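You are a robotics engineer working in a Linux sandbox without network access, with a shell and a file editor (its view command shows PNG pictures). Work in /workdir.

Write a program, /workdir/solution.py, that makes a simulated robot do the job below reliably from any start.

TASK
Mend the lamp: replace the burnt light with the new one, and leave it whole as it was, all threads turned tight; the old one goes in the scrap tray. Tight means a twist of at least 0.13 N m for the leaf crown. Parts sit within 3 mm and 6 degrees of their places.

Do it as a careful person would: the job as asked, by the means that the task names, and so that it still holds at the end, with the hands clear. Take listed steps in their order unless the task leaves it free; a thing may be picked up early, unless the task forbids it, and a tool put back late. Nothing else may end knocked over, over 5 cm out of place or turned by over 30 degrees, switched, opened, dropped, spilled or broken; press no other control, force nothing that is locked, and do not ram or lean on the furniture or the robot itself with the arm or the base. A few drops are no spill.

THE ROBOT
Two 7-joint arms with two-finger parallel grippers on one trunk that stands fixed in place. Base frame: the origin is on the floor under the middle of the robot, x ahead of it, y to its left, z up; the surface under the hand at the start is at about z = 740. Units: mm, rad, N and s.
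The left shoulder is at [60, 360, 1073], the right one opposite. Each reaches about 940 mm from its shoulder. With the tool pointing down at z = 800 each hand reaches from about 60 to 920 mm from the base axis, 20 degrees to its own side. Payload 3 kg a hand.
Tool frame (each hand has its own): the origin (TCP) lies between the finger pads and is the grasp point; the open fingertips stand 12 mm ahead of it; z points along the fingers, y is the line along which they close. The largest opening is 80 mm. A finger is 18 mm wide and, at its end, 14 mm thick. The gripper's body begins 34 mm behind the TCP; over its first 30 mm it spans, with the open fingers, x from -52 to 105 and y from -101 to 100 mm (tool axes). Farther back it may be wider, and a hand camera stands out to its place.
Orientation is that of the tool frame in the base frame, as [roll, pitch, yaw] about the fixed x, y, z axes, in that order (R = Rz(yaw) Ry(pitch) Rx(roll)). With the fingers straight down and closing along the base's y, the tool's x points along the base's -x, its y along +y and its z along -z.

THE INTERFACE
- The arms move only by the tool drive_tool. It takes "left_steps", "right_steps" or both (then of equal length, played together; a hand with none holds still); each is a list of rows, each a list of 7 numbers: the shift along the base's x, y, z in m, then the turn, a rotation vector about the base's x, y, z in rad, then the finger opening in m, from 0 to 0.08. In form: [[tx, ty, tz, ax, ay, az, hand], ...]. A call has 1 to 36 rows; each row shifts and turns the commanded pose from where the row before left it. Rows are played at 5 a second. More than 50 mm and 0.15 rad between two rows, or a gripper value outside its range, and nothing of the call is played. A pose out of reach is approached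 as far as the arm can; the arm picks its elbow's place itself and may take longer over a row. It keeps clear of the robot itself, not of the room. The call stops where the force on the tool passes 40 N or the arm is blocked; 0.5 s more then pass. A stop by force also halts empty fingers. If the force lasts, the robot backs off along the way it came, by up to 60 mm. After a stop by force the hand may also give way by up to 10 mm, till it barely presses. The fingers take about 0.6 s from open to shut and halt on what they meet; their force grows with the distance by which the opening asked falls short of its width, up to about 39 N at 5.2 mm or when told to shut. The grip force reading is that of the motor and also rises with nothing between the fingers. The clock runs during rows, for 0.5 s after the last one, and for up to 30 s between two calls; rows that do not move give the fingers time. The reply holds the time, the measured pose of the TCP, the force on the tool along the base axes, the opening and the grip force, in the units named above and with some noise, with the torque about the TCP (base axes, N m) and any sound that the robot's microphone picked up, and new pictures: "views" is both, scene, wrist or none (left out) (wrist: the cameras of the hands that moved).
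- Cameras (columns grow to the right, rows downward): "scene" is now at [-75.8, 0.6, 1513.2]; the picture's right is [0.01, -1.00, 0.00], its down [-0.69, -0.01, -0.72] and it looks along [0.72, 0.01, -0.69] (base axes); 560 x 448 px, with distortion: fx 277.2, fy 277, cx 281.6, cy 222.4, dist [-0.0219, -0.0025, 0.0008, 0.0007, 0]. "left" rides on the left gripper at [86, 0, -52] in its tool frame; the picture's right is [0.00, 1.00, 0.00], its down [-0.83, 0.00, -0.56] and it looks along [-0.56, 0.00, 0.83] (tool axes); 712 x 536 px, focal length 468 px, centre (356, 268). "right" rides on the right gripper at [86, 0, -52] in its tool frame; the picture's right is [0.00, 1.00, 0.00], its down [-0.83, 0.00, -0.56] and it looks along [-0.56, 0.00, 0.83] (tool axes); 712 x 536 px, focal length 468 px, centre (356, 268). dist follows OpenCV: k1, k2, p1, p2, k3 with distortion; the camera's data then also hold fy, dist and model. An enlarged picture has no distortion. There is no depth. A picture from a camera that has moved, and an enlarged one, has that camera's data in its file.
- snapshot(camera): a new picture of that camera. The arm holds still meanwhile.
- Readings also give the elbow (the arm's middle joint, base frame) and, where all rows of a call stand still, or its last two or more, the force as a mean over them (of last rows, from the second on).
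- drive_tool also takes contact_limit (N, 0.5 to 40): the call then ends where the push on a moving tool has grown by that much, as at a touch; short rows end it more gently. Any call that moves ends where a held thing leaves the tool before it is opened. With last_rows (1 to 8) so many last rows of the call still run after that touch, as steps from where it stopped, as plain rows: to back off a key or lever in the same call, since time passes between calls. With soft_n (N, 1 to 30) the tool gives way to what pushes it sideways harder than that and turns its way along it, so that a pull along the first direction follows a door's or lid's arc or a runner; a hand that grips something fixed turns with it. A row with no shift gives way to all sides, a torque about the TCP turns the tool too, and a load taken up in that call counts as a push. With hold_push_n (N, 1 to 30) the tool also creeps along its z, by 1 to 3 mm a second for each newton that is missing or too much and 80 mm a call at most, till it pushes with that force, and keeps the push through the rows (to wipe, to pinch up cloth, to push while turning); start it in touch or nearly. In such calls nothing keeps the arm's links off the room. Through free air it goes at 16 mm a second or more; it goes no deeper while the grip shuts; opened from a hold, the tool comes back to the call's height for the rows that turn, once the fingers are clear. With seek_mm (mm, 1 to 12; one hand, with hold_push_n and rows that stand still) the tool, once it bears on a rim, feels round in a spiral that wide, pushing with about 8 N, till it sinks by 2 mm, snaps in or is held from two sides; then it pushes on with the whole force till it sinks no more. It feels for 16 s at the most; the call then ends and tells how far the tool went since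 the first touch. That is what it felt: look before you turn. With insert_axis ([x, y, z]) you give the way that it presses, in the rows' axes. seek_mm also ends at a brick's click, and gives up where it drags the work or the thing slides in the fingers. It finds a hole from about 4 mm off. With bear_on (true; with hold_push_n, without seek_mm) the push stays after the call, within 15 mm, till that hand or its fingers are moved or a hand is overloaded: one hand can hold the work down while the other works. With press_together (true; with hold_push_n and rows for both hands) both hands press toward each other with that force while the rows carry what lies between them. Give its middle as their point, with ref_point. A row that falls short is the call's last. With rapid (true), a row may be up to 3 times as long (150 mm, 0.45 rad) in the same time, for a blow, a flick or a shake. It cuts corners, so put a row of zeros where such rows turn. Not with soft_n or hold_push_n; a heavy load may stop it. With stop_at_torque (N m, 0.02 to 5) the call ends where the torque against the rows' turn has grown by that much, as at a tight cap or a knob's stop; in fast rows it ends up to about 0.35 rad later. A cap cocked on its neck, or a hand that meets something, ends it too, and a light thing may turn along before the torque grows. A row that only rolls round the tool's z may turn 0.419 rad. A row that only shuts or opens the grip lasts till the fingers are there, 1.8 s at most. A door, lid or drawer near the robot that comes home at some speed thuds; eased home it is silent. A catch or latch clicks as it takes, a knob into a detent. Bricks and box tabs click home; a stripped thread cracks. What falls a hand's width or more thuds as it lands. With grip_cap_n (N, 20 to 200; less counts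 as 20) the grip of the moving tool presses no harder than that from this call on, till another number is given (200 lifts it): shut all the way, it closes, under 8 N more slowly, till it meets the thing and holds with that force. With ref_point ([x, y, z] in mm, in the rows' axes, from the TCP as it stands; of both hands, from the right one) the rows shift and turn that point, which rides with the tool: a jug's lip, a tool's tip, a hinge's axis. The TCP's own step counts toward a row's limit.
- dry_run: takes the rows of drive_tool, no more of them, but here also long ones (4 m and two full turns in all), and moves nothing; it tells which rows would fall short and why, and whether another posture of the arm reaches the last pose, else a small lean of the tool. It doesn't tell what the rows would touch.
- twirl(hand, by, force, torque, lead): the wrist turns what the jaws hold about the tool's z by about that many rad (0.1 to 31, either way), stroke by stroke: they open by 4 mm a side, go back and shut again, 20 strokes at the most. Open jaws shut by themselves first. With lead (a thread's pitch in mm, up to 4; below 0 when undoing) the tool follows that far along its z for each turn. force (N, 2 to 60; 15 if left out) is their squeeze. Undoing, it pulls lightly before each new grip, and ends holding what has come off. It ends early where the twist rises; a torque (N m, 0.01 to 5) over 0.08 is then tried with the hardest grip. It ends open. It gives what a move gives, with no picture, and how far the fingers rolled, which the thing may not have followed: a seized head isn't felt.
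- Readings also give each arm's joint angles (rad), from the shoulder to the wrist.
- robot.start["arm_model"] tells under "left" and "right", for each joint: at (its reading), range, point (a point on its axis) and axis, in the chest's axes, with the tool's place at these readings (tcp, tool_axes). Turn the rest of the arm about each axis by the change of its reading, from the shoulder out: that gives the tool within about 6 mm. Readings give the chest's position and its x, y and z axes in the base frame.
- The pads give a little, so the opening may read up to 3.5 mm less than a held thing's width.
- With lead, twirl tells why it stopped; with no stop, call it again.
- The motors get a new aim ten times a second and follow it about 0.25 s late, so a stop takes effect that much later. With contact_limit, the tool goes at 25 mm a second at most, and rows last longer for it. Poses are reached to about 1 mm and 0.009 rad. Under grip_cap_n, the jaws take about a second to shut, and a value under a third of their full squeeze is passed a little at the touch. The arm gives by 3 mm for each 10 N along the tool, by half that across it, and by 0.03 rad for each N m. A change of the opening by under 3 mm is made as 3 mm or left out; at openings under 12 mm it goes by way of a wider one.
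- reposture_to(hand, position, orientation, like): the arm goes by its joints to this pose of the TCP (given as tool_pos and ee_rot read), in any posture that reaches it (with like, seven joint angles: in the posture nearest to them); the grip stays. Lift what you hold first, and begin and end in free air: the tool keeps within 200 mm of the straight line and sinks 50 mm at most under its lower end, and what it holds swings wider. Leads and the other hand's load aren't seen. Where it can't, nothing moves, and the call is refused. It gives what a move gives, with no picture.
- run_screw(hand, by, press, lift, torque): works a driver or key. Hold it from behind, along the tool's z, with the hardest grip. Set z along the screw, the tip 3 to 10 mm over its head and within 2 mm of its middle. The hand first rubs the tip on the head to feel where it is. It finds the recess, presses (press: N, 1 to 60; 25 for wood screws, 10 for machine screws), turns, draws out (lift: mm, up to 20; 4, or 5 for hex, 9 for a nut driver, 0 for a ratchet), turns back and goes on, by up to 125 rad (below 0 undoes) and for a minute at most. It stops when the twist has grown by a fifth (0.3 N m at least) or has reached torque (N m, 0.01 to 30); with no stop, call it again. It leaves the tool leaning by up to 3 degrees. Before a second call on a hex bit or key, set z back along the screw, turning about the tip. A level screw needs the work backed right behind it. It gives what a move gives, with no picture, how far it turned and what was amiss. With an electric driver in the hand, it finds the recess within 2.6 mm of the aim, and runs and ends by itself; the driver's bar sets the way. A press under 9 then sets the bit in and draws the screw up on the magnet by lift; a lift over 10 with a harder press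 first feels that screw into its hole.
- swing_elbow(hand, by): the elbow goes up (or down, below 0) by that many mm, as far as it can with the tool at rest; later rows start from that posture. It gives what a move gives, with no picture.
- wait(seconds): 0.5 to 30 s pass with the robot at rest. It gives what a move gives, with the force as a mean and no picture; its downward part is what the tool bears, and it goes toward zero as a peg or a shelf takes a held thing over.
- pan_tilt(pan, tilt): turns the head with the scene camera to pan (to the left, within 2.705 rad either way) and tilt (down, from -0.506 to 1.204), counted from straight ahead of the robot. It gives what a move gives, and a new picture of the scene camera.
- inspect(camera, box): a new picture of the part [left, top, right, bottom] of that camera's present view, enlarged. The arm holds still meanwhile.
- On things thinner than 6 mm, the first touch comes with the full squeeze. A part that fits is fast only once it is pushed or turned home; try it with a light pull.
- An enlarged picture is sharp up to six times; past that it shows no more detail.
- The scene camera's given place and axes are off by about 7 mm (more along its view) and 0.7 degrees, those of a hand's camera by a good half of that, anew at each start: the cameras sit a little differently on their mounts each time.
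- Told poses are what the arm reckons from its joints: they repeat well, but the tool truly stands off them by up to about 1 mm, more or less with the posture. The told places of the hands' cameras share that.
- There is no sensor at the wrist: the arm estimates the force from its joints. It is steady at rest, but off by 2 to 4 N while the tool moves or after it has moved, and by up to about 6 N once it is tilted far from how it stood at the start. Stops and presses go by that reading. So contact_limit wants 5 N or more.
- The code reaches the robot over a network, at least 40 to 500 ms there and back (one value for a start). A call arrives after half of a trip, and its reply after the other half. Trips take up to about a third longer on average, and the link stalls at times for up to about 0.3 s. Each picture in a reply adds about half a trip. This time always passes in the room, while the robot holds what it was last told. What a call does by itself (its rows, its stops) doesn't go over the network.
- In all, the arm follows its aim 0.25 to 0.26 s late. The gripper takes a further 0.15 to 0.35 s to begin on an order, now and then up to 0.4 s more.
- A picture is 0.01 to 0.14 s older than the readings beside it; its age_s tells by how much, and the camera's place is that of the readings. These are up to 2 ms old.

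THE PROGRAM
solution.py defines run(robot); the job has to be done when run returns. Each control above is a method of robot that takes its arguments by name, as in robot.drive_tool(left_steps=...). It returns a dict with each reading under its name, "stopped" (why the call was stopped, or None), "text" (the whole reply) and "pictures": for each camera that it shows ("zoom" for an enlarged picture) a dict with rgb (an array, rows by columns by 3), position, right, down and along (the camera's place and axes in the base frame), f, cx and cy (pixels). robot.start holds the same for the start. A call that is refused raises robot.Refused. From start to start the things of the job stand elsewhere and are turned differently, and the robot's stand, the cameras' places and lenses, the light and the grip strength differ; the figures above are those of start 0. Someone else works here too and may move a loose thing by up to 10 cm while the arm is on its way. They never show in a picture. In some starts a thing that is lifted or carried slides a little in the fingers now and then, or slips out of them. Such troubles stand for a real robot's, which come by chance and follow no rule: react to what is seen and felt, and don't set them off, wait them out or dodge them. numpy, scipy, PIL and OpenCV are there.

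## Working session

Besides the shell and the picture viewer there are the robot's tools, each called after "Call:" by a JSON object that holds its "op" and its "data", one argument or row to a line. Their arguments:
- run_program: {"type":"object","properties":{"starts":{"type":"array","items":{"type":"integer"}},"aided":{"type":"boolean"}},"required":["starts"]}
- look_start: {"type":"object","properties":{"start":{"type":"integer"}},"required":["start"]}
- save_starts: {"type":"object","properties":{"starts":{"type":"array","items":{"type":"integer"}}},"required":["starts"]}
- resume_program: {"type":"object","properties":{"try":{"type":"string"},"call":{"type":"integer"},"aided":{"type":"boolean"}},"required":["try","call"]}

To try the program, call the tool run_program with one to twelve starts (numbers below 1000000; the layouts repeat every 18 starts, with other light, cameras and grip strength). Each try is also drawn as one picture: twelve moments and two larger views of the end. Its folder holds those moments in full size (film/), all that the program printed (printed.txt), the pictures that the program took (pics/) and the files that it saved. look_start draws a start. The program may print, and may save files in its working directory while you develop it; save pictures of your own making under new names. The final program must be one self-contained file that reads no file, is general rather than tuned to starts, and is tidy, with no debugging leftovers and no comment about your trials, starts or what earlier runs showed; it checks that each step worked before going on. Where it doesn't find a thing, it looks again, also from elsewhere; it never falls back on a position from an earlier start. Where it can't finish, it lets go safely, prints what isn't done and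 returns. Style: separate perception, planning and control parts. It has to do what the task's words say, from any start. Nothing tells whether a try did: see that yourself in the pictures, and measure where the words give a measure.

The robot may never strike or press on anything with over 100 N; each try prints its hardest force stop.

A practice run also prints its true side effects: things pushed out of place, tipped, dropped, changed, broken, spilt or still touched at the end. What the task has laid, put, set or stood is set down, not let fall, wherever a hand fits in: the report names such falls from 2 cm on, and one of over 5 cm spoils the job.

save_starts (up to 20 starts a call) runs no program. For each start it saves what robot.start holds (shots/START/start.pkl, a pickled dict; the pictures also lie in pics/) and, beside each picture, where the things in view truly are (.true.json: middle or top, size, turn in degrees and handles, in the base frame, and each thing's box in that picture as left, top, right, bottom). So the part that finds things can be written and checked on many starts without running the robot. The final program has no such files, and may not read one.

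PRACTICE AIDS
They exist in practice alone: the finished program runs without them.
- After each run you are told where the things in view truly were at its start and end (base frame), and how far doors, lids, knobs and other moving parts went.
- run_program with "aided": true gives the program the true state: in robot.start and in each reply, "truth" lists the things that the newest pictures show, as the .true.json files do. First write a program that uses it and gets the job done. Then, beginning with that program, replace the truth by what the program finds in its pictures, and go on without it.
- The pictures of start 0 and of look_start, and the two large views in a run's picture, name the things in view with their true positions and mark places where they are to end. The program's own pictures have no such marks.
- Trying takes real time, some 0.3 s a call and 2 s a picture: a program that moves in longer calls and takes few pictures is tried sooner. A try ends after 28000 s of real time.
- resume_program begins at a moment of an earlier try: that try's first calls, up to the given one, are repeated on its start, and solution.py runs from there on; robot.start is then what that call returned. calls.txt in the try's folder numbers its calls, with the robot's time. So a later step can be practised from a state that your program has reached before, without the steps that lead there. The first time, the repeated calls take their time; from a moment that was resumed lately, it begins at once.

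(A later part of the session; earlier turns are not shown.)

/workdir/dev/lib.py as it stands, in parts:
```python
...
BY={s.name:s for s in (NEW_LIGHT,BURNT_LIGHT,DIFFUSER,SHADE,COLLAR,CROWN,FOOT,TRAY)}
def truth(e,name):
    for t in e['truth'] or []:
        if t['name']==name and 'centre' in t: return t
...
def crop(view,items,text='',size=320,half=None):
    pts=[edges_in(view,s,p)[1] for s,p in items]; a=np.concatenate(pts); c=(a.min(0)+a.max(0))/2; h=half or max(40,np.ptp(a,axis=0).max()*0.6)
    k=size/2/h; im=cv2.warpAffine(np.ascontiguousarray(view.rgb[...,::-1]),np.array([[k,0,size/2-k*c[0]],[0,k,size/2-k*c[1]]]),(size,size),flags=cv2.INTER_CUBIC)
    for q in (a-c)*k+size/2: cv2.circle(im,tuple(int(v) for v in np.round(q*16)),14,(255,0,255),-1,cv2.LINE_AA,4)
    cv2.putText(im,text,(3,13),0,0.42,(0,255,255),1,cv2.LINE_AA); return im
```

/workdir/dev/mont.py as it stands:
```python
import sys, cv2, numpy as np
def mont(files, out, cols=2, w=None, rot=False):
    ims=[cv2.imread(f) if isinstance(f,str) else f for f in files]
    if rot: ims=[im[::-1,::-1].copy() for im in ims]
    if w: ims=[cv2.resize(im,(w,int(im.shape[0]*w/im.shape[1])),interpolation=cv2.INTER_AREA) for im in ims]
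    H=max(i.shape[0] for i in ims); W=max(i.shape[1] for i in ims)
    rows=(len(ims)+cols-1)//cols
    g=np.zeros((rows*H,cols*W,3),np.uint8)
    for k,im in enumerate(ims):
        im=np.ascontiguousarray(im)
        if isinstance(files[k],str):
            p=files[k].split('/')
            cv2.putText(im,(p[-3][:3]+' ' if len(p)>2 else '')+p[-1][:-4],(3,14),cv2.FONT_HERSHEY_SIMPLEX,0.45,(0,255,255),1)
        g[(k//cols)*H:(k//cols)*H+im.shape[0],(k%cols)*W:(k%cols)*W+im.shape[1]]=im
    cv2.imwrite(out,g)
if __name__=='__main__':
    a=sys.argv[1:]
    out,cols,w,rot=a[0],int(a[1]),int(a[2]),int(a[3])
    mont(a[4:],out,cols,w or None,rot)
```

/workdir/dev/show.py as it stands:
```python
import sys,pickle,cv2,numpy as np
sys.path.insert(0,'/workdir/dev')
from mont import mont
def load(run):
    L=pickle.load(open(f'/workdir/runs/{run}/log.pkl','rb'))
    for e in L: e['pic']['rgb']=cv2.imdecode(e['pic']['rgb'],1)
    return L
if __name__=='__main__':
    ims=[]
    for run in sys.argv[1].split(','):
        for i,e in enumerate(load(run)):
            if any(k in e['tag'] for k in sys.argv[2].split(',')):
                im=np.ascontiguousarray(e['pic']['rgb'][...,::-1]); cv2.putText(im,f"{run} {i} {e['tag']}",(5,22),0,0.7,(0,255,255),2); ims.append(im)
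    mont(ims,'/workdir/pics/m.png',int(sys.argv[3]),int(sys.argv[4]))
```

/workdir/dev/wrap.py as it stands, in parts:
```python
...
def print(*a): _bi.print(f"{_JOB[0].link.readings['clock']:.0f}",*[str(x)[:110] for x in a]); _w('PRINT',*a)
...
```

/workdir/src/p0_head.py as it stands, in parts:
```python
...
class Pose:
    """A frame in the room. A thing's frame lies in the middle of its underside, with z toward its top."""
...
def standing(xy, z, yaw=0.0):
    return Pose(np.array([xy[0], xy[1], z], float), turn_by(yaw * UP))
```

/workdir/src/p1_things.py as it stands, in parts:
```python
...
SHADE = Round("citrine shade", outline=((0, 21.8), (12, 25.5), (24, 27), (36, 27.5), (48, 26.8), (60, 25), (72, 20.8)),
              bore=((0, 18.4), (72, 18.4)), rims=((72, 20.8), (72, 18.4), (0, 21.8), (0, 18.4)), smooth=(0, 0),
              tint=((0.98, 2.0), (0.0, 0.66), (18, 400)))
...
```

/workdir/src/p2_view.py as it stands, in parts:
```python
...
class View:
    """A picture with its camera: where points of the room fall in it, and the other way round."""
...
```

```bash
cd /workdir && cut -c1-210 runs/010_start0/log.txt | head -260 | awk '{gsub(/, /,","); print}' | cut -c1-170
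```

```text
#2 4 r go_home>travel [400.2,-500.8,1089.7] -1.2 -0.002 e [0.2,-0.8,-0.3] F [-0.5,1.5,0.9] Mz -0.02 g 80.0 
#4 8 l go_home>travel [399.8,500.9,1089.9] 1.2 -0.003 e [-0.2,0.9,-0.1] F [-0.4,-0.9,-0.2] Mz 0.09 g 80.0 
#5 PIC 0 survey>scene_views
#7 13 l calibrate>travel [606.7,223.3,1000.4] 2.89 0.005 e [-0.6,0.5,0.4] F [-0.4,-0.6,0.2] Mz 0.01 g 80.0 
#8 PIC 1 survey>calibrate
#10 16 l calibrate>travel [606.7,223.8,1000.3] 1.32 0.002 e [-0.6,1.0,0.3] F [-1.1,-0.5,0.8] Mz 0.04 g 80.0 
#11 PIC 2 survey>calibrate
#13 20 l calibrate>travel [606.9,223.5,1000.4] -0.25 0.005 e [-0.4,0.7,0.4] F [-0.4,-1.6,-0.2] Mz 0.09 g 80.0 
#14 PIC 3 survey>calibrate
#16 22 l calibrate>travel [633.5,329.9,980.1] -0.15 0.616 e [-0.6,0.4,0.1] F [-0.9,0.7,-0.8] Mz 0.19 g 80.0 
#17 PIC 4 survey>calibrate
#19 25 l calibrate>travel [580.5,116.6,980.0] -0.15 0.616 e [-0.0,0.5,0.0] F [0.4,1.0,-0.4] Mz 0.04 g 80.0 
#20 PIC 5 survey>calibrate
     SEE find_foot lamp foot [734.6,209.5,740.0] tilt 0.0  ERR [-0.4,-0.5] z 740.0 tilt 0 ag [] 2.8s
     SEE find_tray scrap tray [724.4,-40.2,740.0] tilt 0.0  ERR [-0.6,-0.2] z 740.0 tilt 0 ag [] 0.4s
#22 31 l views_of>travel [632.9,181.3,968.5] -0.3 0.618 e [-0.2,0.7,0.8] F [0.1,1.8,0.7] Mz 0.11 g 80.0 
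#23 PIC 6 locate>seek>views_of>look
     SEE find_part new light [622.1,157.3,741.4] tilt 0.0  ERR [0.1,-0.7] z 740.0 tilt 0 ag [0.92] 3.0s
#25 36 l views_of>travel [522.0,108.9,837.5] -0.5 0.623 e [-0.3,0.2,-0.2] F [0.8,0.9,0.6] Mz 0.07 g 80.0 
#26 PIC 7 locate>seek>views_of>look
#28 38 l views_of>travel [576.2,258.5,837.7] -0.19 0.62 e [-0.1,0.2,-0.0] F [0.2,1.1,-0.7] Mz 0.06 g 80.0 
#29 PIC 8 locate>seek>views_of>look
     SEE find_part new light [622.2,157.6,740.2] tilt 0.0  ERR [0.2,-0.4] z 740.0 tilt 0 ag [0.77] 1.6s
#30 41 l close_in>set_opening [576.3,258.4,837.7] -0.19 0.62 e [0.0,0.1,-0.0] F [0.0,1.0,-0.5] Mz 0.07 g 44.1 
#32 43 l close_in>travel [735.0,209.9,916.3] -0.21 -0.002 e [0.4,0.4,0.3] F [0.2,-0.4,-0.1] Mz 0.13 g 44.1 
#33 PIC 9 take_off>pick>unscrew>close_in>confirm>look
     SEE confirm leaf crown [734.7,209.9,848.8] tilt 0.0  ERR [-0.3,-0.1] z 849.0 tilt 0 ag [0.5] 0.1s
#34 44 l unscrew>close_in [734.9,210.2,916.2] -0.21 0.0 e [0.3,0.7,0.2] F [-0.1,-0.2,-0.3] Mz 0.15 g 44.1 
#35 46 l close_in>feel [734.6,210.0,866.4] -0.21 0.0 e [0.0,0.5,0.4] F [-0.7,-0.6,-0.3] Mz 0.13 g 44.1 
#36 115 l unscrew>twirl [734.6,209.5,868.3] -1.26 0.001 e [0.0,-0.0,2.3] F [-0.4,-0.1,0.1] Mz 0.06 g 40.9 fingers rolled: -17.802 | strokes: 6
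#37 188 l unscrew>twirl [734.3,210.4,869.8] 2.91 0.014 e [-0.3,0.9,1.5] F [-0.8,0.8,0.3] Mz 0.14 g 40.5 fingers rolled: -10.455 | strokes: 6
#38 196 l unscrew>twirl [734.9,210.6,874.6] -1.28 0.002 e [0.6,0.2,4.8] F [-0.7,-1.5,-0.6] Mz -0.06 g 26.7 fingers rolled: -2.094 | strokes: 2 | stopped: it has come off 
#39 198 l grasp>set_opening [735.0,210.6,874.3] -1.28 0.002 e [0.1,0.0,-0.3] F [-0.8,-1.4,-0.9] Mz -0.07 g 26.7 
#40 PIC 10 take_off>pick>unscrew>grasp>look_in_hand>look
     SEE pose_in_hand leaf crown [734.2,211.5,856.8] tilt 2.2  ERR [-0.2,-0.1] z 857.0 tilt 1 ag [0.65] 0.3s
#41 199 l carry>lift [734.9,209.7,875.9] -1.28 0.037 e [0.4,0.5,0.6] F [-0.3,1.1,-1.5] Mz 0.19 g 26.7 
#42 200 l lift>feel [734.5,208.7,889.8] -1.28 0.036 e [-0.0,-0.5,0.2] F [0.8,-0.1,-1.8] Mz 0.02 g 26.7 
#43 PIC 11 take_off>park>carry>lift>look_in_hand>look
     SEE pose_in_hand leaf crown [734.4,208.8,873.4] tilt 0.9  ERR [-0.3,-0.7] z 873.0 tilt 1 ag [0.63] 0.3s
     SEE sight_foot lamp foot [734.6,210.3,740.0] tilt 0.0  ERR [-0.4,0.3] z 740.0 tilt 0 ag [] 0.1s
#45 203 l carry>travel [657.7,356.3,797.0] -1.28 0.056 e [0.0,-0.0,0.1] F [-0.1,-1.7,0.4] Mz 0.12 g 26.7 
#46 PIC 12 take_off>park>carry>look_in_hand>look
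     SEE pose_in_hand leaf crown [657.5,355.7,780.2] tilt 0.0  ERR [-0.4,-1.4] z 780.0 tilt 3 ag [0.58] 0.1s
#48 204 l set_down>travel [656.9,355.9,771.0] -1.28 0.056 e [-0.7,-0.5,0.2] F [0.8,-1.0,0.0] Mz 0.08 g 26.7 
#49 207 l set_down>feel [657.9,355.7,757.4] -1.28 0.056 e [0.3,-0.7,8.6] F [-0.1,0.4,-0.1] Mz 0.11 g 26.7 stopped in row 10 (left hand): TOUCH; the commanded 
#50 208 l set_down>feel [657.8,355.7,757.3] -1.28 0.056 e [0.2,-0.7,8.5] F [0.2,-0.3,-0.2] Mz 0.07 g 26.7 stopped in row 3 (left hand): TOUCH; the commanded p
#51 209 l release>ease [657.9,355.7,757.3] -1.28 0.056 e [0.3,-0.7,0.0] F [-0.1,-0.2,0.0] Mz 0.07 g 26.7 
#52 210 l release>set_opening [657.9,355.7,757.3] -1.28 0.056 e [0.3,-0.7,0.0] F [0.3,-0.4,-0.3] Mz 0.07 g 43.7 
#53 212 l park>set_down [657.3,356.3,806.5] -1.28 0.056 e [-0.3,-0.1,-0.8] F [0.2,-0.3,-0.6] Mz -0.01 g 43.7 
#54 PIC 13 take_off>park>set_down>confirm>look
     SEE confirm leaf crown [657.8,354.8,740.0] tilt 0.0  ERR [-0.2,-0.2] z 740.0 tilt 0 ag [0.37] 0.1s
#55 214 l close_in>set_opening [657.4,356.2,806.9] -1.28 0.056 e [-0.2,-0.2,-0.4] F [0.1,-0.4,-0.4] Mz -0.01 g 60.7 
#57 221 l close_in>travel [719.9,237.5,904.0] 0.8 0.174 e [1.0,-0.8,-0.3] F [-0.9,-0.9,0.7] Mz 0.11 g 60.7 
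#58 224 l close_in>travel [735.5,208.8,904.0] -0.22 0.199 e [1.8,-0.9,-0.3] F [-1.4,-0.4,0.3] Mz 0.13 g 60.7 
#59 PIC 14 take_off>pick>close_in>confirm>look
     SEE confirm brass collar [734.8,210.3,834.5] tilt 0.1  ERR [-0.2,0.3] z 835.0 tilt 0 ag [0.63] 0.1s
#60 225 l pick>close_in [735.5,208.8,904.2] -0.22 0.199 e [1.8,-0.9,-0.1] F [-1.3,-0.5,-0.1] Mz 0.13 g 60.7 
#61 227 l close_in>feel [735.4,208.8,853.7] -0.22 0.199 e [1.7,-0.9,-0.6] F [0.1,0.2,0.9] Mz 0.04 g 60.7 
#62 228 l close_in>centre [734.0,208.5,853.6] -0.22 0.199 e [1.3,-1.7,-0.7] F [0.4,0.0,0.5] Mz 0.07 g 60.7 
#63 229 l close_in>centre [734.2,209.6,853.5] -0.22 0.199 e [1.7,-1.4,-0.8] F [0.2,-0.5,0.3] Mz 0.09 g 60.7 
#64 231 l grasp>set_opening [734.2,209.5,853.6] -0.22 0.199 e [1.7,-1.5,-0.7] F [0.1,-0.8,0.5] Mz 0.13 g 41.8 
#65 PIC 15 take_off>pick>grasp>look_in_hand>look
     SEE pose_in_hand brass collar [735.1,209.1,834.8] tilt 1.1  ERR [-0.0,0.1] z 835.0 tilt 0 ag [0.63] 0.3s
#66 232 l carry>lift [735.1,209.6,854.0] -0.22 0.178 e [1.4,0.1,-0.6] F [-0.9,2.2,0.2] Mz 0.08 g 41.8 
#67 234 l lift>feel [735.4,207.7,891.1] -0.22 0.178 e [1.7,-1.8,-0.1] F [0.0,-0.6,-1.8] Mz 0.07 g 41.8 
#68 PIC 16 take_off>park>carry>lift>look_in_hand>look
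     SEE pose_in_hand brass collar [735.9,207.6,872.1] tilt 0.0  ERR [-0.1,-0.4] z 872.0 tilt 1 ag [0.58] 0.4s
     SEE sight_foot lamp foot [734.4,209.6,740.0] tilt 0.0  ERR [-0.6,-0.4] z 740.0 tilt 0 ag [] 0.1s
#70 238 l carry>travel [563.4,258.9,798.4] -0.22 0.174 e [2.2,-1.1,-0.8] F [-0.3,-0.9,-1.0] Mz -0.06 g 41.8 
#71 PIC 17 take_off>park>carry>look_in_hand>look
     SEE pose_in_hand brass collar [563.6,258.9,779.5] tilt 0.5  ERR [0.6,-0.1] z 779.0 tilt 1 ag [0.6] 0.3s
#73 239 l set_down>travel [562.7,258.4,772.8] -0.22 0.174 e [1.5,-1.5,-0.5] F [-1.0,-0.3,-2.0] Mz 0.12 g 41.8 
#74 242 l set_down>feel [563.1,259.0,758.8] -0.22 0.174 e [1.9,-0.9,7.5] F [-0.5,-1.5,0.7] Mz 0.07 g 41.8 stopped in row 10 (left hand): TOUCH; the commanded 
#75 243 l set_down>feel [563.1,259.0,758.8] -0.22 0.174 e [1.9,-0.9,7.5] F [-0.6,-1.3,0.7] Mz 0.05 g 41.8 stopped in row 3 (left hand): TOUCH; the commanded p
#76 244 l release>ease [563.1,259.0,758.8] -0.22 0.174 e [1.9,-0.9,0.0] F [-0.5,-1.3,0.5] Mz 0.06 g 41.8 
#77 245 l release>set_opening [563.1,259.0,758.8] -0.22 0.174 e [1.9,-0.9,0.0] F [-0.2,-1.5,0.4] Mz 0.06 g 60.7 
#78 247 l park>set_down [562.8,258.8,807.9] -0.22 0.174 e [1.6,-1.1,-0.9] F [-0.4,-0.4,-0.1] Mz -0.02 g 60.7 
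#79 PIC 18 take_off>park>set_down>confirm>look
     SEE confirm brass collar [563.4,258.8,739.7] tilt 0.4  ERR [0.4,-0.2] z 740.0 tilt 0 ag [0.65] 0.1s
#80 249 l close_in>set_opening [563.0,258.8,807.9] -0.22 0.174 e [1.8,-1.1,-0.9] F [-0.3,-0.7,0.0] Mz -0.01 g 72.7 
#82 251 l close_in>travel [735.6,207.5,883.4] -0.22 0.293 e [2.3,-2.3,-0.6] F [0.2,-0.3,0.6] Mz 0.15 g 72.7 
#83 251 l close_in>travel [732.6,210.0,884.1] -0.22 0.304 e [-0.7,0.2,0.1] F [0.3,0.0,0.3] Mz 0.21 g 72.7 
#84 PIC 19 take_off>pick>close_in>confirm>look
     SEE confirm citrine shade [734.1,209.6,767.0] tilt 0.1  ERR [-2.0,-0.4] z 768.0 tilt 0 ag [0.59] 0.2s
#85 252 l pick>close_in [732.8,210.3,884.0] -0.22 0.304 e [-0.5,0.5,0.0] F [0.5,0.0,0.2] Mz 0.16 g 72.7 
#86 255 l close_in>feel [733.1,210.4,827.2] -0.22 0.304 e [-0.2,0.6,-0.9] F [-0.6,0.1,1.0] Mz 0.06 g 72.7 
#87 256 l close_in>centre [733.1,210.4,827.5] -0.22 0.304 e [-0.3,1.0,-0.6] F [-0.4,0.1,1.1] Mz 0.06 g 72.7 
#88 257 l close_in>centre [732.8,209.5,827.2] -0.22 0.304 e [-0.7,0.4,-0.9] F [-0.1,0.1,0.5] Mz 0.12 g 72.7 
#89 259 l grasp>set_opening [732.8,209.5,827.2] -0.22 0.304 e [-0.7,0.4,-0.9] F [0.1,-0.1,0.8] Mz 0.12 g 53.8 
#90 PIC 20 take_off>pick>grasp>look_in_hand>look
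     SEE pose_in_hand citrine shade [738.7,207.5,771.4] tilt 0.7  ERR [3.8,-1.2] z 768.0 tilt 0 ag [0.48] 1.1s
#91 261 l carry>lift [729.7,211.0,827.5] -0.22 0.307 e [1.2,0.3,-0.7] F [3.3,-2.5,0.1] Mz 0.11 g 53.8 
#92 266 l lift>feel [728.4,211.7,928.1] -0.22 0.306 e [-0.1,1.0,-0.3] F [-0.8,-0.4,-3.3] Mz 0.06 g 53.8 
#93 PIC 21 take_off>park>carry>lift>look_in_hand>look
     SEE pose_in_hand citrine shade [733.4,210.4,872.5] tilt 0.9  ERR [2.3,-0.3] z 868.0 tilt 2 ag [0.39] 0.9s
     SEE sight_foot lamp foot [734.5,209.2,740.0] tilt 0.0  ERR [0.5,0.2] z 740.0 tilt 0 ag [] 0.1s
     SEE find_on_rod frosted diffuser None ag [0.32] 0.1s
#94 270 l lift>feel [729.0,211.2,881.9] -0.22 0.306 e [0.5,0.5,54.7] F [0.1,0.1,-1.8] Mz 0.01 g 53.8 stopped in row 14 (left hand): TOUCH; the commanded 
#95 272 l lift>feel [729.0,210.9,870.7] -0.22 0.313 e [0.5,0.2,43.5] F [-1.0,0.5,-2.1] Mz 0.06 g 53.8 stopped in row 5 (left hand): TOUCH; the commanded p
#96 274 l lift>feel [728.6,211.1,859.9] -0.22 0.312 e [0.1,0.4,32.7] F [-0.3,-1.1,-2.6] Mz 0.34 g 53.8 stopped in row 6 (left hand): TOUCH; the commanded p
#97 275 l lift>feel [729.1,211.1,858.7] -0.22 0.309 e [0.6,0.4,31.5] F [0.6,-0.3,-2.5] Mz 0.19 g 53.8 stopped in row 3 (left hand): TOUCH; the commanded p
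#98 277 l lift>feel [729.2,210.4,836.5] -0.22 0.31 e [0.7,-0.3,9.3] F [3.4,-1.7,-2.5] Mz 0.1 g 53.8 stopped in row 8 (left hand): TOUCH; the commanded p
#99 278 l lift>feel [729.5,210.5,829.0] -0.22 0.314 e [1.0,-0.2,1.8] F [2.6,-1.5,-0.2] Mz 0.01 g 53.8 
#100 279 l release>ease [729.5,210.5,829.1] -0.22 0.312 e [1.0,-0.2,0.1] F [2.2,-1.5,-1.4] Mz 0.0 g 53.8 
#101 280 l release>set_opening [728.5,211.6,829.2] -0.22 0.312 e [0.0,0.9,0.2] F [-0.7,0.3,-0.6] Mz 0.13 g 72.7 
PRINT setback: the citrine shade took something along
#102 281 l recover>set_opening [728.6,211.6,829.2] -0.22 0.312 e [0.1,0.9,0.2] F [-0.7,0.3,-0.7] Mz 0.13 g 79.8 
#103 285 l recover>feel [727.4,211.2,915.2] -0.22 0.312 e [-1.1,0.5,0.2] F [0.1,-0.2,0.8] Mz 0.14 g 79.8 
#104 287 l close_in>set_opening [728.3,211.2,915.9] -0.22 0.312 e [-0.2,0.5,0.9] F [-0.7,0.1,0.8] Mz 0.19 g 72.7 
#106 288 l close_in>travel [733.4,210.1,884.4] -0.22 0.303 e [-0.4,0.4,0.4] F [0.5,-0.3,-0.2] Mz 0.23 g 72.7 
#107 PIC 22 take_off>pick>close_in>confirm>look
     SEE confirm citrine shade [737.7,208.6,772.9] tilt 0.9  ERR [2.7,-1.4] z 768.0 tilt 0 ag [0.73] 0.2s
#108 289 l pick>close_in [736.4,209.1,884.5] -0.22 0.303 e [0.0,0.2,0.5] F [-0.3,-0.6,0.4] Mz 0.16 g 72.7 
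#109 292 l close_in>feel [736.4,209.5,834.2] -0.22 0.303 e [0.0,0.6,1.1] F [-0.1,-0.8,-0.4] Mz 0.19 g 72.7 
#110 292 l close_in>centre [736.4,209.5,833.9] -0.22 0.303 e [0.0,1.0,0.8] F [0.2,-0.7,-0.6] Mz 0.14 g 72.7 
#111 293 l close_in>centre [736.6,208.7,833.8] -0.22 0.303 e [0.2,0.6,0.7] F [-0.2,-0.5,-0.6] Mz 0.21 g 72.7 
#112 295 l grasp>set_opening [736.5,208.9,833.7] -0.22 0.303 e [0.1,0.8,0.6] F [0.1,0.0,-0.6] Mz 0.15 g 51.7 
#113 PIC 23 take_off>pick>grasp>look_in_hand>look
     SEE pose_in_hand citrine shade [735.1,208.3,762.8] tilt 3.8  ERR [-2.1,0.1] z 768.0 tilt 0 ag [0.4] 0.9s
#114 297 l carry>lift [739.3,208.4,834.8] -0.22 0.246 e [-0.6,0.1,0.3] F [-0.5,-1.0,-0.5] Mz 0.15 g 51.7 
#115 302 l lift>feel [740.2,209.1,943.4] -0.22 0.246 e [0.3,0.8,0.4] F [0.0,-0.5,-2.2] Mz 0.04 g 51.7 
#116 PIC 24 take_off>park>carry>lift>look_in_hand>look
     SEE pose_in_hand citrine shade [737.6,208.4,880.6] tilt 3.5  ERR [2.8,-1.7] z 876.0 tilt 2 ag [0.38] 0.8s
     SEE sight_foot lamp foot [733.9,208.7,740.0] tilt 0.0  ERR [-1.1,-0.3] z 740.0 tilt 0 ag [] 0.1s
     SEE find_on_rod frosted diffuser [733.8,208.4,769.4] tilt 0.2  ERR [-0.1,-0.5] z 768.0 tilt 0 ag [0.59] 0.1s
#118 306 l carry>travel [584.8,-3.0,843.2] -0.22 0.309 e [0.1,0.5,0.3] F [-0.8,0.3,-1.9] Mz 0.07 g 51.7 
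#119 PIC 25 take_off>park>carry>look_in_hand>look
     SEE pose_in_hand citrine shade [586.1,-4.9,780.8] tilt 0.1  ERR [2.1,-1.3] z 776.0 tilt 1 ag [0.44] 0.9s
#121 308 l set_down>travel [584.1,-2.9,816.9] -0.22 0.309 e [-0.3,0.6,0.4] F [0.5,-0.3,-2.3] Mz 0.11 g 51.7 
#122 310 l set_down>feel [584.0,-3.3,806.1] -0.22 0.307 e [-0.4,0.2,11.6] F [-0.4,-0.6,-1.4] Mz 0.13 g 51.7 stopped in row 8 (left hand): TOUCH; the commanded p
#123 311 l set_down>feel [584.1,-2.9,806.0] -0.22 0.309 e [-0.3,0.6,11.5] F [-0.4,-0.4,-0.8] Mz 0.17 g 51.7 stopped in row 3 (left hand): TOUCH; the commanded p
#124 312 l release>ease [584.2,-2.9,806.0] -0.22 0.309 e [-0.2,0.6,0.0] F [-0.8,-0.3,-0.4] Mz 0.18 g 51.7 
#125 313 l release>set_opening [584.2,-2.9,806.1] -0.22 0.309 e [-0.2,0.6,0.1] F [-0.2,-0.6,-0.3] Mz 0.17 g 72.7 
#126 315 l park>set_down [584.0,-2.9,855.3] -0.22 0.307 e [-0.4,0.6,-0.7] F [-0.2,0.8,-0.6] Mz 0.13 g 72.7 
#127 PIC 26 take_off>park>set_down>confirm>look
     SEE confirm citrine shade [584.6,-3.5,744.1] tilt 0.0  ERR [1.9,-0.5] z 740.0 tilt 0 ag [0.73] 0.2s
#128 317 l close_in>set_opening [584.1,-3.1,855.2] -0.22 0.309 e [-0.3,0.4,-0.8] F [-0.1,0.9,-0.3] Mz 0.12 g 52.7 
#130 322 l close_in>travel [731.8,209.5,883.4] -0.22 0.607 e [-0.3,-0.6,-0.6] F [0.2,1.7,-0.4] Mz 0.08 g 52.7 
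#131 PIC 27 take_off>pick>close_in>confirm>look
     SEE confirm frosted diffuser [733.7,208.7,767.6] tilt 0.1  ERR [-0.2,-0.3] z 768.0 tilt 0 ag [0.67] 0.1s
#132 322 l pick>close_in [731.7,209.4,883.4] -0.22 0.608 e [-0.4,-0.7,-0.6] F [-0.2,1.7,-0.4] Mz 0.12 g 52.7 
#133 326 l close_in>feel [731.8,210.1,827.1] -0.22 0.607 e [-0.3,0.0,-0.4] F [0.2,0.2,0.1] Mz 0.14 g 52.7 
#134 327 l grasp>set_opening [731.8,210.1,827.1] -0.22 0.607 e [-0.3,0.0,-0.4] F [0.2,0.4,0.3] Mz 0.13 g 33.4 
#135 PIC 28 take_off>pick>grasp>look_in_hand>look
     SEE pose_in_hand frosted diffuser [734.1,209.3,767.7] tilt 0.5  ERR [0.2,-0.5] z 768.0 tilt 0 ag [0.7] 0.4s
#136 328 l carry>lift [731.9,210.4,828.1] -0.22 0.607 e [-0.1,0.6,-0.0] F [-0.1,0.5,-0.1] Mz 0.13 g 33.4 
#137 333 l lift>feel [731.8,209.8,931.2] -0.22 0.607 e [-0.2,-0.0,-0.3] F [0.3,0.6,-0.9] Mz 0.12 g 33.4 
#138 PIC 29 take_off>park>carry>lift>look_in_hand>look
     SEE pose_in_hand frosted diffuser [733.6,209.0,871.9] tilt 0.0  ERR [-0.3,0.2] z 872.0 tilt 0 ag [0.74] 0.4s
     SEE sight_foot lamp foot [733.9,208.7,740.0] tilt 0.0  ERR [-1.1,-0.3] z 740.0 tilt 0 ag [] 0.1s
#140 337 l carry>travel [511.5,164.1,838.6] -0.22 0.607 e [0.1,-0.2,-0.8] F [-0.2,0.6,0.8] Mz 0.16 g 33.4 
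#141 PIC 30 take_off>park>carry>look_in_hand>look
     SEE pose_in_hand frosted diffuser [513.6,163.0,779.5] tilt 0.0  ERR [-0.4,-0.8] z 780.0 tilt 0 ag [0.85] 0.4s
#143 339 l set_down>travel [511.6,164.8,812.8] -0.22 0.607 e [0.2,0.5,-0.6] F [-1.3,1.0,0.1] Mz 0.18 g 33.4 
#144 341 l set_down>feel [511.5,164.4,799.0] -0.22 0.607 e [0.1,0.1,7.6] F [-1.6,0.6,0.8] Mz 0.21 g 33.4 stopped in row 10 (left hand): TOUCH; the commanded 
#145 342 l set_down>feel [511.4,164.3,799.0] -0.22 0.606 e [0.0,-0.0,7.6] F [-1.7,0.0,0.1] Mz 0.04 g 33.4 stopped in row 3 (left hand): TOUCH; the commanded p
#146 343 l release>ease [511.5,164.3,799.0] -0.22 0.607 e [0.1,-0.0,0.0] F [-1.6,0.1,-0.1] Mz 0.04 g 33.4 
#147 344 l release>set_opening [511.5,164.3,799.0] -0.22 0.607 e [0.1,-0.0,0.0] F [-1.4,0.0,-0.3] Mz 0.04 g 53.3 
#148 346 l park>set_down [511.0,164.3,849.1] -0.22 0.606 e [-0.4,-0.0,0.1] F [-0.1,0.6,-0.4] Mz 0.08 g 53.3 
#149 PIC 31 take_off>park>set_down>confirm>look
     SEE confirm frosted diffuser [513.9,161.2,739.7] tilt 0.0  ERR [-0.1,-0.7] z 740.0 tilt 0 ag [0.89] 0.1s
#150 348 l close_in>set_opening [511.1,164.1,848.8] -0.22 0.607 e [-0.3,-0.2,-0.2] F [0.2,0.8,-0.4] Mz 0.05 g 46.4 
#152 356 l close_in>travel [675.9,259.6,883.7] -2.68 0.007 e [0.4,-1.2,-0.3] F [-0.9,-0.6,0.0] Mz 0.09 g 46.4 
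#153 360 l close_in>travel [735.1,211.9,883.9] -1.92 0.726 e [-0.5,-0.4,-0.1] F [0.0,-0.3,0.9] Mz 0.05 g 46.4 
#154 PIC 32 scrap>pick>pull_light>close_in>confirm>look
     SEE confirm burnt light [734.0,208.6,767.7] tilt 0.0  ERR [-1.0,-0.4] z 768.0 tilt 0 ag [0.57] 0.1s
#155 360 l pull_light>close_in [735.2,211.3,883.9] -1.92 0.726 e [-0.4,-1.0,-0.1] F [-0.1,-0.5,1.2] Mz 0.12 g 46.4 
#156 365 l close_in>feel [735.0,210.9,785.9] -1.92 0.726 e [-0.6,-1.4,0.7] F [0.1,0.7,0.5] Mz -0.02 g 46.4 
#157 366 l close_in>centre [736.0,211.8,785.6] -1.92 0.726 e [0.0,-1.4,0.4] F [0.0,0.5,0.3] Mz -0.03 g 46.4 
#158 367 l close_in>centre [735.9,211.8,785.6] -1.92 0.726 e [0.2,-1.7,0.4] F [0.2,0.5,0.3] Mz -0.04 g 46.4 
#159 368 l close_in>centre [734.9,213.1,785.6] -1.92 0.726 e [-0.6,-0.7,0.4] F [0.6,0.5,-0.3] Mz -0.01 g 46.4 
#160 369 l grasp>set_opening [735.3,213.1,785.7] -1.92 0.726 e [-0.2,-0.7,0.5] F [0.3,0.5,0.2] Mz 0.06 g 26.2 
#161 PIC 33 scrap>pick>pull_light>grasp>look_in_hand>look
     SEE pose_in_hand burnt light [733.9,209.3,767.0] tilt 0.6  ERR [-0.1,-0.7] z 768.0 tilt 0 ag [0.44] 0.3s
#163 375 r pull_light>travel [630.7,163.7,843.1] 0.83 0.794 e [0.3,-1.5,0.3] F [0.6,0.4,-1.0] Mz 0.08 g 80.0 
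#165 376 r pull_light>travel [678.0,215.1,791.9] 0.83 0.798 e [0.4,-1.7,1.1] F [-1.0,1.0,-1.0] Mz -0.05 g 80.0 
#166 378 r pull_light>feel [678.5,215.5,782.9] 0.83 0.798 e [0.9,-1.3,8.1] F [0.3,0.3,-0.7] Mz 0.13 g 80.0 stopped in row 8 (right hand): TOUCH; the commanded 
#167 380 r pull_light>feel [678.7,215.7,782.8] 0.83 0.799 e [1.1,-1.1,8.0] F [-0.2,0.3,0.1] Mz 0.05 g 80.0 stopped in row 4 (right hand): TOUCH; the commanded 
#168 381 r pull_light>strain [678.7,215.7,782.7] 0.83 0.801 e [1.1,-1.1,1.4] F [0.7,0.3,3.1] Mz 0.12 g 80.0 
#169 382 r pull_light>strain [678.3,216.0,782.6] 0.83 0.801 e [0.7,-0.8,2.8] F [0.7,0.1,4.7] Mz 0.12 g 80.0 
#170 383 r pull_light>strain [679.0,215.8,782.5] 0.83 0.803 e [1.4,-1.0,4.2] F [0.4,0.3,6.5] Mz 0.09 g 80.0 
#171 384 r pull_light>strain [679.2,216.2,782.3] 0.83 0.804 e [1.6,-0.6,5.5] F [0.5,0.5,9.5] Mz 0.11 g 80.0 
#172 386 r pull_light>strain [679.6,216.1,782.1] 0.83 0.806 e [2.0,-0.7,6.8] F [0.4,0.5,11.3] Mz 0.12 g 80.0 
#173 387 r pull_light>strain [679.3,217.1,782.0] 0.83 0.808 e [1.7,0.3,8.2] F [0.1,0.5,13.5] Mz 0.09 g 80.0 
#174 388 r pull_light>strain [680.6,216.6,782.0] 0.83 0.81 e [3.0,-0.2,9.7] F [-0.1,0.6,15.1] Mz 0.09 g 80.0 
#175 389 r pull_light>strain [680.4,217.2,781.8] 0.83 0.812 e [2.8,0.4,11.0] F [0.0,0.7,16.6] Mz 0.03 g 80.0 
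#176 390 r pull_light>strain [680.7,217.6,781.7] 0.83 0.813 e [3.1,0.8,12.4] F [0.4,0.3,19.2] Mz 0.04 g 80.0 
#177 391 r pull_light>strain [680.9,217.5,781.6] 0.83 0.815 e [3.3,0.7,13.8] F [0.4,0.5,20.6] Mz 0.03 g 80.0 
#178 392 r pull_light>strain [681.4,217.5,781.7] 0.83 0.817 e [3.8,0.7,15.4] F [0.4,0.3,22.0] Mz 0.05 g 80.0 
#179 394 r pull_light>strain [681.7,217.4,781.5] 0.84 0.819 e [4.1,0.6,16.7] F [0.5,0.3,24.4] Mz 0.07 g 80.0 
#180 395 l pull_light>strain [735.7,213.0,785.8] -1.9 0.724 e [0.2,-0.8,-0.9] F [3.0,1.1,-1.6] Mz 0.19 g 26.0 
#181 396 l pull_light>strain [735.7,213.0,785.9] -1.9 0.723 e [0.2,-0.8,-2.3] F [5.0,0.6,-5.5] Mz 0.14 g 26.0 
#182 397 l pull_light>strain [735.7,213.1,786.0] -1.9 0.723 e [0.2,-0.7,-3.7] F [6.0,0.6,-7.7] Mz 0.15 g 26.0 
#183 399 l pull_light>strain [735.6,212.7,791.5] -1.91 0.724 e [0.1,-1.1,0.3] F [0.2,-0.6,0.1] Mz -0.1 g 26.0 heard: pop
#184 401 r pick>pull_light [678.0,215.4,792.9] 0.83 0.799 e [0.4,-1.4,0.1] F [1.4,1.2,-0.1] Mz 0.03 g 80.0 
#185 403 r pick>pull_light [630.0,164.1,842.4] 0.83 0.8 e [-0.4,-1.1,-0.4] F [0.6,1.5,-0.7] Mz 0.07 g 80.0 
#187 408 r go_home>travel [399.4,-500.4,1089.1] -1.2 -0.007 e [-0.6,-0.4,-0.9] F [0.8,1.3,-0.6] Mz -0.02 g 80.0 
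#188 410 l scrap>lift [736.1,212.4,791.9] -1.91 0.733 e [0.4,-0.9,-0.1] F [0.0,0.1,0.1] Mz -0.05 g 26.0 
#189 414 l lift>feel [735.3,211.8,890.4] -1.91 0.733 e [-0.4,-1.5,-0.5] F [0.2,-0.1,-1.6] Mz 0.02 g 26.0 
#190 PIC 34 scrap>lift>look_in_hand>look
     SEE pose_in_hand burnt light [733.8,208.0,871.5] tilt 1.0  ERR [-0.2,0.0] z 872.0 tilt 0 ag [0.65] 0.3s
     SEE sight_foot lamp foot [734.2,208.7,740.0] tilt 0.0  ERR [-0.8,-0.3] z 740.0 tilt 0 ag [] 0.1s
#192 420 l carry>travel [724.7,-38.0,802.4] -1.91 0.735 e [-0.8,-1.7,-0.4] F [-0.8,-1.1,-1.0] Mz -0.03 g 26.0 
#193 PIC 35 scrap>carry>look_in_hand>look
     SEE pose_in_hand burnt light [723.4,-41.6,783.8] tilt 1.3  ERR [-0.5,-0.6] z 784.0 tilt 1 ag [0.61] 0.2s
#195 422 l set_down>travel [724.8,-37.8,776.1] -1.91 0.735 e [-0.7,-1.5,-0.7] F [1.5,-0.5,-0.3] Mz -0.15 g 26.0 
#196 424 l set_down>feel [725.7,-37.7,762.0] -1.91 0.735 e [0.2,-1.4,7.2] F [0.0,-1.4,0.9] Mz -0.13 g 26.0 stopped in row 10 (left hand): TOUCH; the commanded 
#197 425 l set_down>feel [726.1,-37.8,762.0] -1.91 0.735 e [0.6,-1.5,7.2] F [0.4,-1.6,0.7] Mz -0.13 g 26.0 stopped in row 3 (left hand): TOUCH; the commanded p
#198 426 l release>ease [724.9,-37.7,762.0] -1.91 0.735 e [-0.6,-1.4,0.0] F [0.3,-2.1,-0.1] Mz -0.12 g 26.0 
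#199 427 l release>set_opening [724.9,-37.7,761.9] -1.91 0.735 e [-0.6,-1.4,-0.1] F [0.2,-2.1,-0.2] Mz -0.12 g 46.2 
#200 429 l scrap>set_down [724.9,-37.3,811.0] -1.91 0.735 e [-0.6,-1.0,-1.0] F [0.6,-0.7,0.4] Mz -0.09 g 46.2 
#201 PIC 36 scrap>set_down>confirm>look
     SEE confirm burnt light [723.7,-41.8,743.1] tilt 1.3  ERR [-0.3,-0.8] z 744.0 tilt 0 ag [0.66] 0.1s
#203 437 l views_of>travel [612.3,47.6,926.7] 1.02 0.005 e [0.4,-2.1,-1.0] F [-0.6,-0.5,-0.6] Mz 0.07 g 46.2 
#204 441 l views_of>travel [642.8,6.8,926.8] -0.54 0.625 e [0.5,-2.5,-0.9] F [-0.8,0.7,0.3] Mz 0.13 g 46.2 
#205 PIC 37 scrap>check_tray>locate_tray>views_of>look
     SEE find_tray scrap tray [724.8,-40.6,740.0] tilt 0.0  ERR [-0.2,-0.6] z 740.0 tilt 0 ag [] 0.5s
#207 444 l close_in>travel [620.6,156.1,807.3] -0.33 0.707 e [1.1,-2.5,-0.6] F [0.0,0.4,-0.7] Mz 0.14 g 46.2 
#208 PIC 38 fit_light>thread>fetch>pick>close_in>confirm>look
     SEE confirm new light [622.5,157.7,740.0] tilt 0.0  ERR [0.5,-0.3] z 740.0 tilt 0 ag [0.89] 0.1s
#209 445 l pick>close_in [620.2,155.5,806.8] -0.34 0.707 e [0.4,-3.2,-1.1] F [0.0,0.5,-0.4] Mz 0.21 g 46.2 
#210 447 l close_in>feel [620.6,155.5,792.2] -0.33 0.698 e [0.8,-3.2,34.3] F [-0.7,0.7,0.9] Mz 0.25 g 46.2 left hand out of reach,approached as far as the arm can: row 4 
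PRINT setback: the left arm fell short
#211 448 l recover>set_opening [620.8,155.5,792.4] -0.33 0.698 e [0.2,0.0,0.2] F [-1.3,0.9,0.7] Mz 0.15 g 76.0 
#212 453 l recover>feel [620.5,156.2,915.3] -0.34 0.702 e [-0.1,0.7,0.3] F [-1.2,0.4,-1.3] Mz 0.15 g 76.0 
#213 455 l close_in>set_opening [620.6,156.2,915.3] -0.34 0.703 e [0.0,0.7,0.3] F [-1.2,0.4,-1.2] Mz 0.15 g 46.2 
#215 456 l close_in>travel [620.4,159.3,808.1] -0.34 0.702 e [0.6,0.6,0.4] F [-0.4,0.2,1.2] Mz 0.29 g 46.2 
#216 PIC 39 fit_light>thread>fetch>pick>close_in>confirm>look
     SEE confirm new light [622.4,157.8,739.7] tilt 0.0  ERR [0.4,-0.2] z 740.0 tilt 0 ag [0.9] 0.1s
#217 457 l pick>close_in [620.4,159.2,808.4] -0.34 0.702 e [0.7,0.5,0.7] F [-0.2,0.0,0.9] Mz 0.3 g 46.2 
#218 459 l close_in>feel [620.3,158.5,792.4] -0.34 0.7 e [0.6,-0.2,34.7] F [0.5,-1.1,0.5] Mz 0.28 g 46.2 left hand out of reach,approached as far as the arm can: row 4 (r
PRINT setback: the left arm fell short
#219 460 l recover>set_opening [620.3,158.7,792.4] -0.34 0.7 e [0.0,0.2,0.0] F [-0.1,-0.3,0.3] Mz 0.13 g 76.0 
#220 466 l recover>feel [620.3,159.5,915.1] -0.34 0.7 e [0.0,1.0,0.1] F [-1.0,0.8,0.3] Mz 0.21 g 76.0 
#221 467 l close_in>set_opening [620.4,159.4,915.1] -0.34 0.7 e [0.1,0.9,0.1] F [-0.8,0.7,0.7] Mz 0.21 g 46.2 
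#223 469 l close_in>travel [619.4,159.8,807.2] -0.34 0.7 e [-0.3,1.0,-0.3] F [0.1,-0.1,0.1] Mz 0.25 g 46.2 
#224 PIC 40 fit_light>thread>fetch>pick>close_in>confirm>look
     SEE confirm new light [622.7,157.9,739.8] tilt 0.0  ERR [0.7,-0.1] z 740.0 tilt 0 ag [0.9] 0.1s
#225 470 l pick>close_in [619.4,159.6,807.4] -0.34 0.7 e [-0.5,0.8,-0.1] F [0.2,-0.3,0.0] Mz 0.26 g 46.2 
#226 471 l close_in>feel [620.4,159.4,789.3] -0.35 0.693 e [0.5,0.6,31.8] F [0.2,0.2,0.2] Mz 0.18 g 46.2 left hand out of reach,approached as far as the arm can: row 5 (r
PRINT setback: the left arm fell short
#227 472 l recover>set_opening [620.4,159.4,789.4] -0.35 0.693 e [0.0,0.0,0.1] F [0.2,0.4,0.5] Mz 0.17 g 76.0 
#228 478 l recover>feel [620.2,159.5,914.2] -0.35 0.693 e [-0.2,0.1,-0.8] F [-0.2,0.9,-0.8] Mz 0.15 g 76.0 
#229 479 l close_in>set_opening [620.1,159.4,914.2] -0.35 0.693 e [-0.3,0.0,-0.8] F [-0.2,1.1,-0.8] Mz 0.14 g 46.2 
#231 481 l close_in>travel [619.7,159.3,806.6] -0.34 0.7 e [-0.2,0.5,-1.0] F [-0.5,1.0,-0.1] Mz 0.26 g 46.2 
#232 PIC 41 fit_light>thread>fetch>pick>close_in>confirm>look
     SEE confirm new light [622.6,157.8,739.7] tilt 0.0  ERR [0.7,-0.2] z 740.0 tilt 0 ag [0.9] 0.1s
#233 482 l pick>close_in [619.7,158.5,806.7] -0.34 0.698 e [-0.2,-0.3,-0.9] F [-0.6,0.8,-0.3] Mz 0.3 g 46.2 
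#234 484 l close_in>feel [620.2,159.0,789.8] -0.34 0.698 e [0.3,0.2,32.2] F [-0.1,-0.6,-0.2] Mz 0.26 g 46.2 left hand out of reach,approached as far as the arm can: row 4
PRINT setback: the left arm fell short
#235 485 l recover>set_opening [620.2,158.8,790.0] -0.34 0.698 e [0.0,-0.2,0.2] F [-0.1,-0.7,0.2] Mz 0.27 g 76.0 
#236 490 l recover>feel [620.4,158.6,914.9] -0.34 0.694 e [0.2,-0.4,-0.1] F [-0.8,0.4,-0.6] Mz 0.12 g 76.0 
#237 492 l close_in>set_opening [620.4,158.5,914.9] -0.34 0.696 e [0.2,-0.5,-0.1] F [-0.6,0.4,-0.7] Mz 0.12 g 46.2 
#239 494 l close_in>travel [620.4,159.3,807.3] -0.34 0.696 e [0.5,0.5,-0.2] F [0.2,0.5,-0.2] Mz 0.18 g 46.2 
#240 PIC 42 fit_light>thread>fetch>pick>close_in>confirm>look
     SEE confirm new light [622.5,157.7,739.7] tilt 0.1  ERR [0.5,-0.3] z 740.0 tilt 0 ag [0.9] 0.1s
#241 495 l pick>close_in [620.5,159.2,807.5] -0.34 0.696 e [0.7,0.5,-0.0] F [0.3,0.6,-0.3] Mz 0.18 g 46.2 
#242 496 l close_in>feel [620.5,158.3,788.8] -0.35 0.695 e [0.7,-0.4,31.3] F [-0.7,1.8,1.0] Mz 0.23 g 46.2 left hand out of reach,approached as far as the arm can: row 5 
PRINT setback: the left arm fell short
#243 497 l recover>set_opening [620.4,158.1,788.9] -0.35 0.695 e [-0.1,-0.2,0.1] F [-0.3,2.1,0.2] Mz 0.05 g 76.0 
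```

```bash
cd /workdir && grep -n "DRY" runs/010_start*/log.txt | cut -c1-330 | awk 'NR%4==1' | head -14; sed -n 208,212p runs/010_start0/calls.txt | cut -c1-400; python - <<'E'
import pickle
S=pickle.load(open('shots/0/start.pkl','rb'))
for k,v in S['arm_model']['left'].items(): print(k,v)
print([ (j['range']) for j in S['arm_model']['right']['joints']])
E
```

```text
208 444.3 s snapshot
209 445.3 s drive_tool
210 446.6 s drive_tool
211 447.8 s drive_tool
212 453.4 s drive_tool
at [0.09687, -0.51958, 0.12933, 2.42723, 0.06807, 1.23098, 0.18692]
range [[-2.86234, 2.86234], [-1.72788, 1.72788], [-2.86234, 2.86234], [0.10472, 3.03687], [-2.86234, 2.86234], [-0.57596, 3.12414], [-3.64774, 2.07694]]
point [[60.0, 360.0, 0.0], [60.0, 360.0, 0.0], [-96.2, 375.2, 274.3], [-26.5, 357.7, 314.9], [355.2, 280.0, 264.5], [355.2, 280.0, 264.5], [441.6, 263.6, 157.5]]
axis [[0.0, 0.0, -1.0], [0.0967, 0.9953, 0.0], [0.4942, -0.048, -0.868], [0.2073, 0.9762, 0.064], [-0.9265, 0.1749, 0.3333], [0.1855, 0.9827, 0.0], [-0.0001, 0.0, 1.0]]
slides [False, False, False, False, False, False, False]
tcp [441.7, 263.6, 57.5]
tool_axes [[-1.0, -0.0003, -0.0001], [-0.0003, 1.0, 0.0], [0.0001, 0.0, -1.0]]Traceback (most recent call last):
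  File "<stdin>", line 4, in <module>
KeyError: 'joints'
```

```bash
cd /workdir && cat >> dev/lib.py <<'E'
def shots(pat):
    for f in sorted(glob.glob(f'runs/{pat}/log.pkl')):
        run=f.split('/')[1]
        for i,e in enumerate(load(run)):
            if e['side']!='scene' and e['mount'] is not None:
                e['run'],e['i']=run,i; e['view']=v=View(e['pic'],e['mount'],e['balance']); e['tool']=Pose(e['p'],e['R'])
                e['parts']={BY[k]:Pose(*p) for k,p in e['parts'].items()}; v.known=dict(e['parts'])
                for k in('foot','tray'): e[k]=e[k] and Pose(*e[k])
                if e['load']: e['load']=(BY[e['load'][0]],Pose(*e['load'][1])); v.known[e['load'][0]]=e['tool']@e['load'][1]
                yield e
def true_pose(e,part):
    t=truth(e,part.name); return t and standing(t['centre'],t['foot_top_z'][0])
E
cat > dev/t_sh2.py <<'E'
from lib import *
ims=[]
for e in shots('010_start0'):
    if e['i'] in (19,20,21,22,23,26):
        print(truth(e,SHADE.name))
        p=true_pose(e,SHADE); ims.append(crop(e['view'],[(SHADE,p)],str(e['i']),size=520))
mont(ims,'pics/m.png',3)
E
python dev/t_sh2.py | cut -c1-250 | head -2
```

```text
{'name': 'citrine shade', 'centre': [736.0, 210.0, 804.0], 'size': [56.0, 54.0, 72.0], 'yaw': -89.0, 'tilt': 0, 'foot_top_z': [768.0, 840.0]}
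{'name': 'citrine shade', 'centre': [735.0, 209.0, 804.0], 'size': [56.0, 54.0, 72.0], 'yaw': -89.0, 'tilt': 0, 'foot_top_z': [768.0, 840.0]}
```

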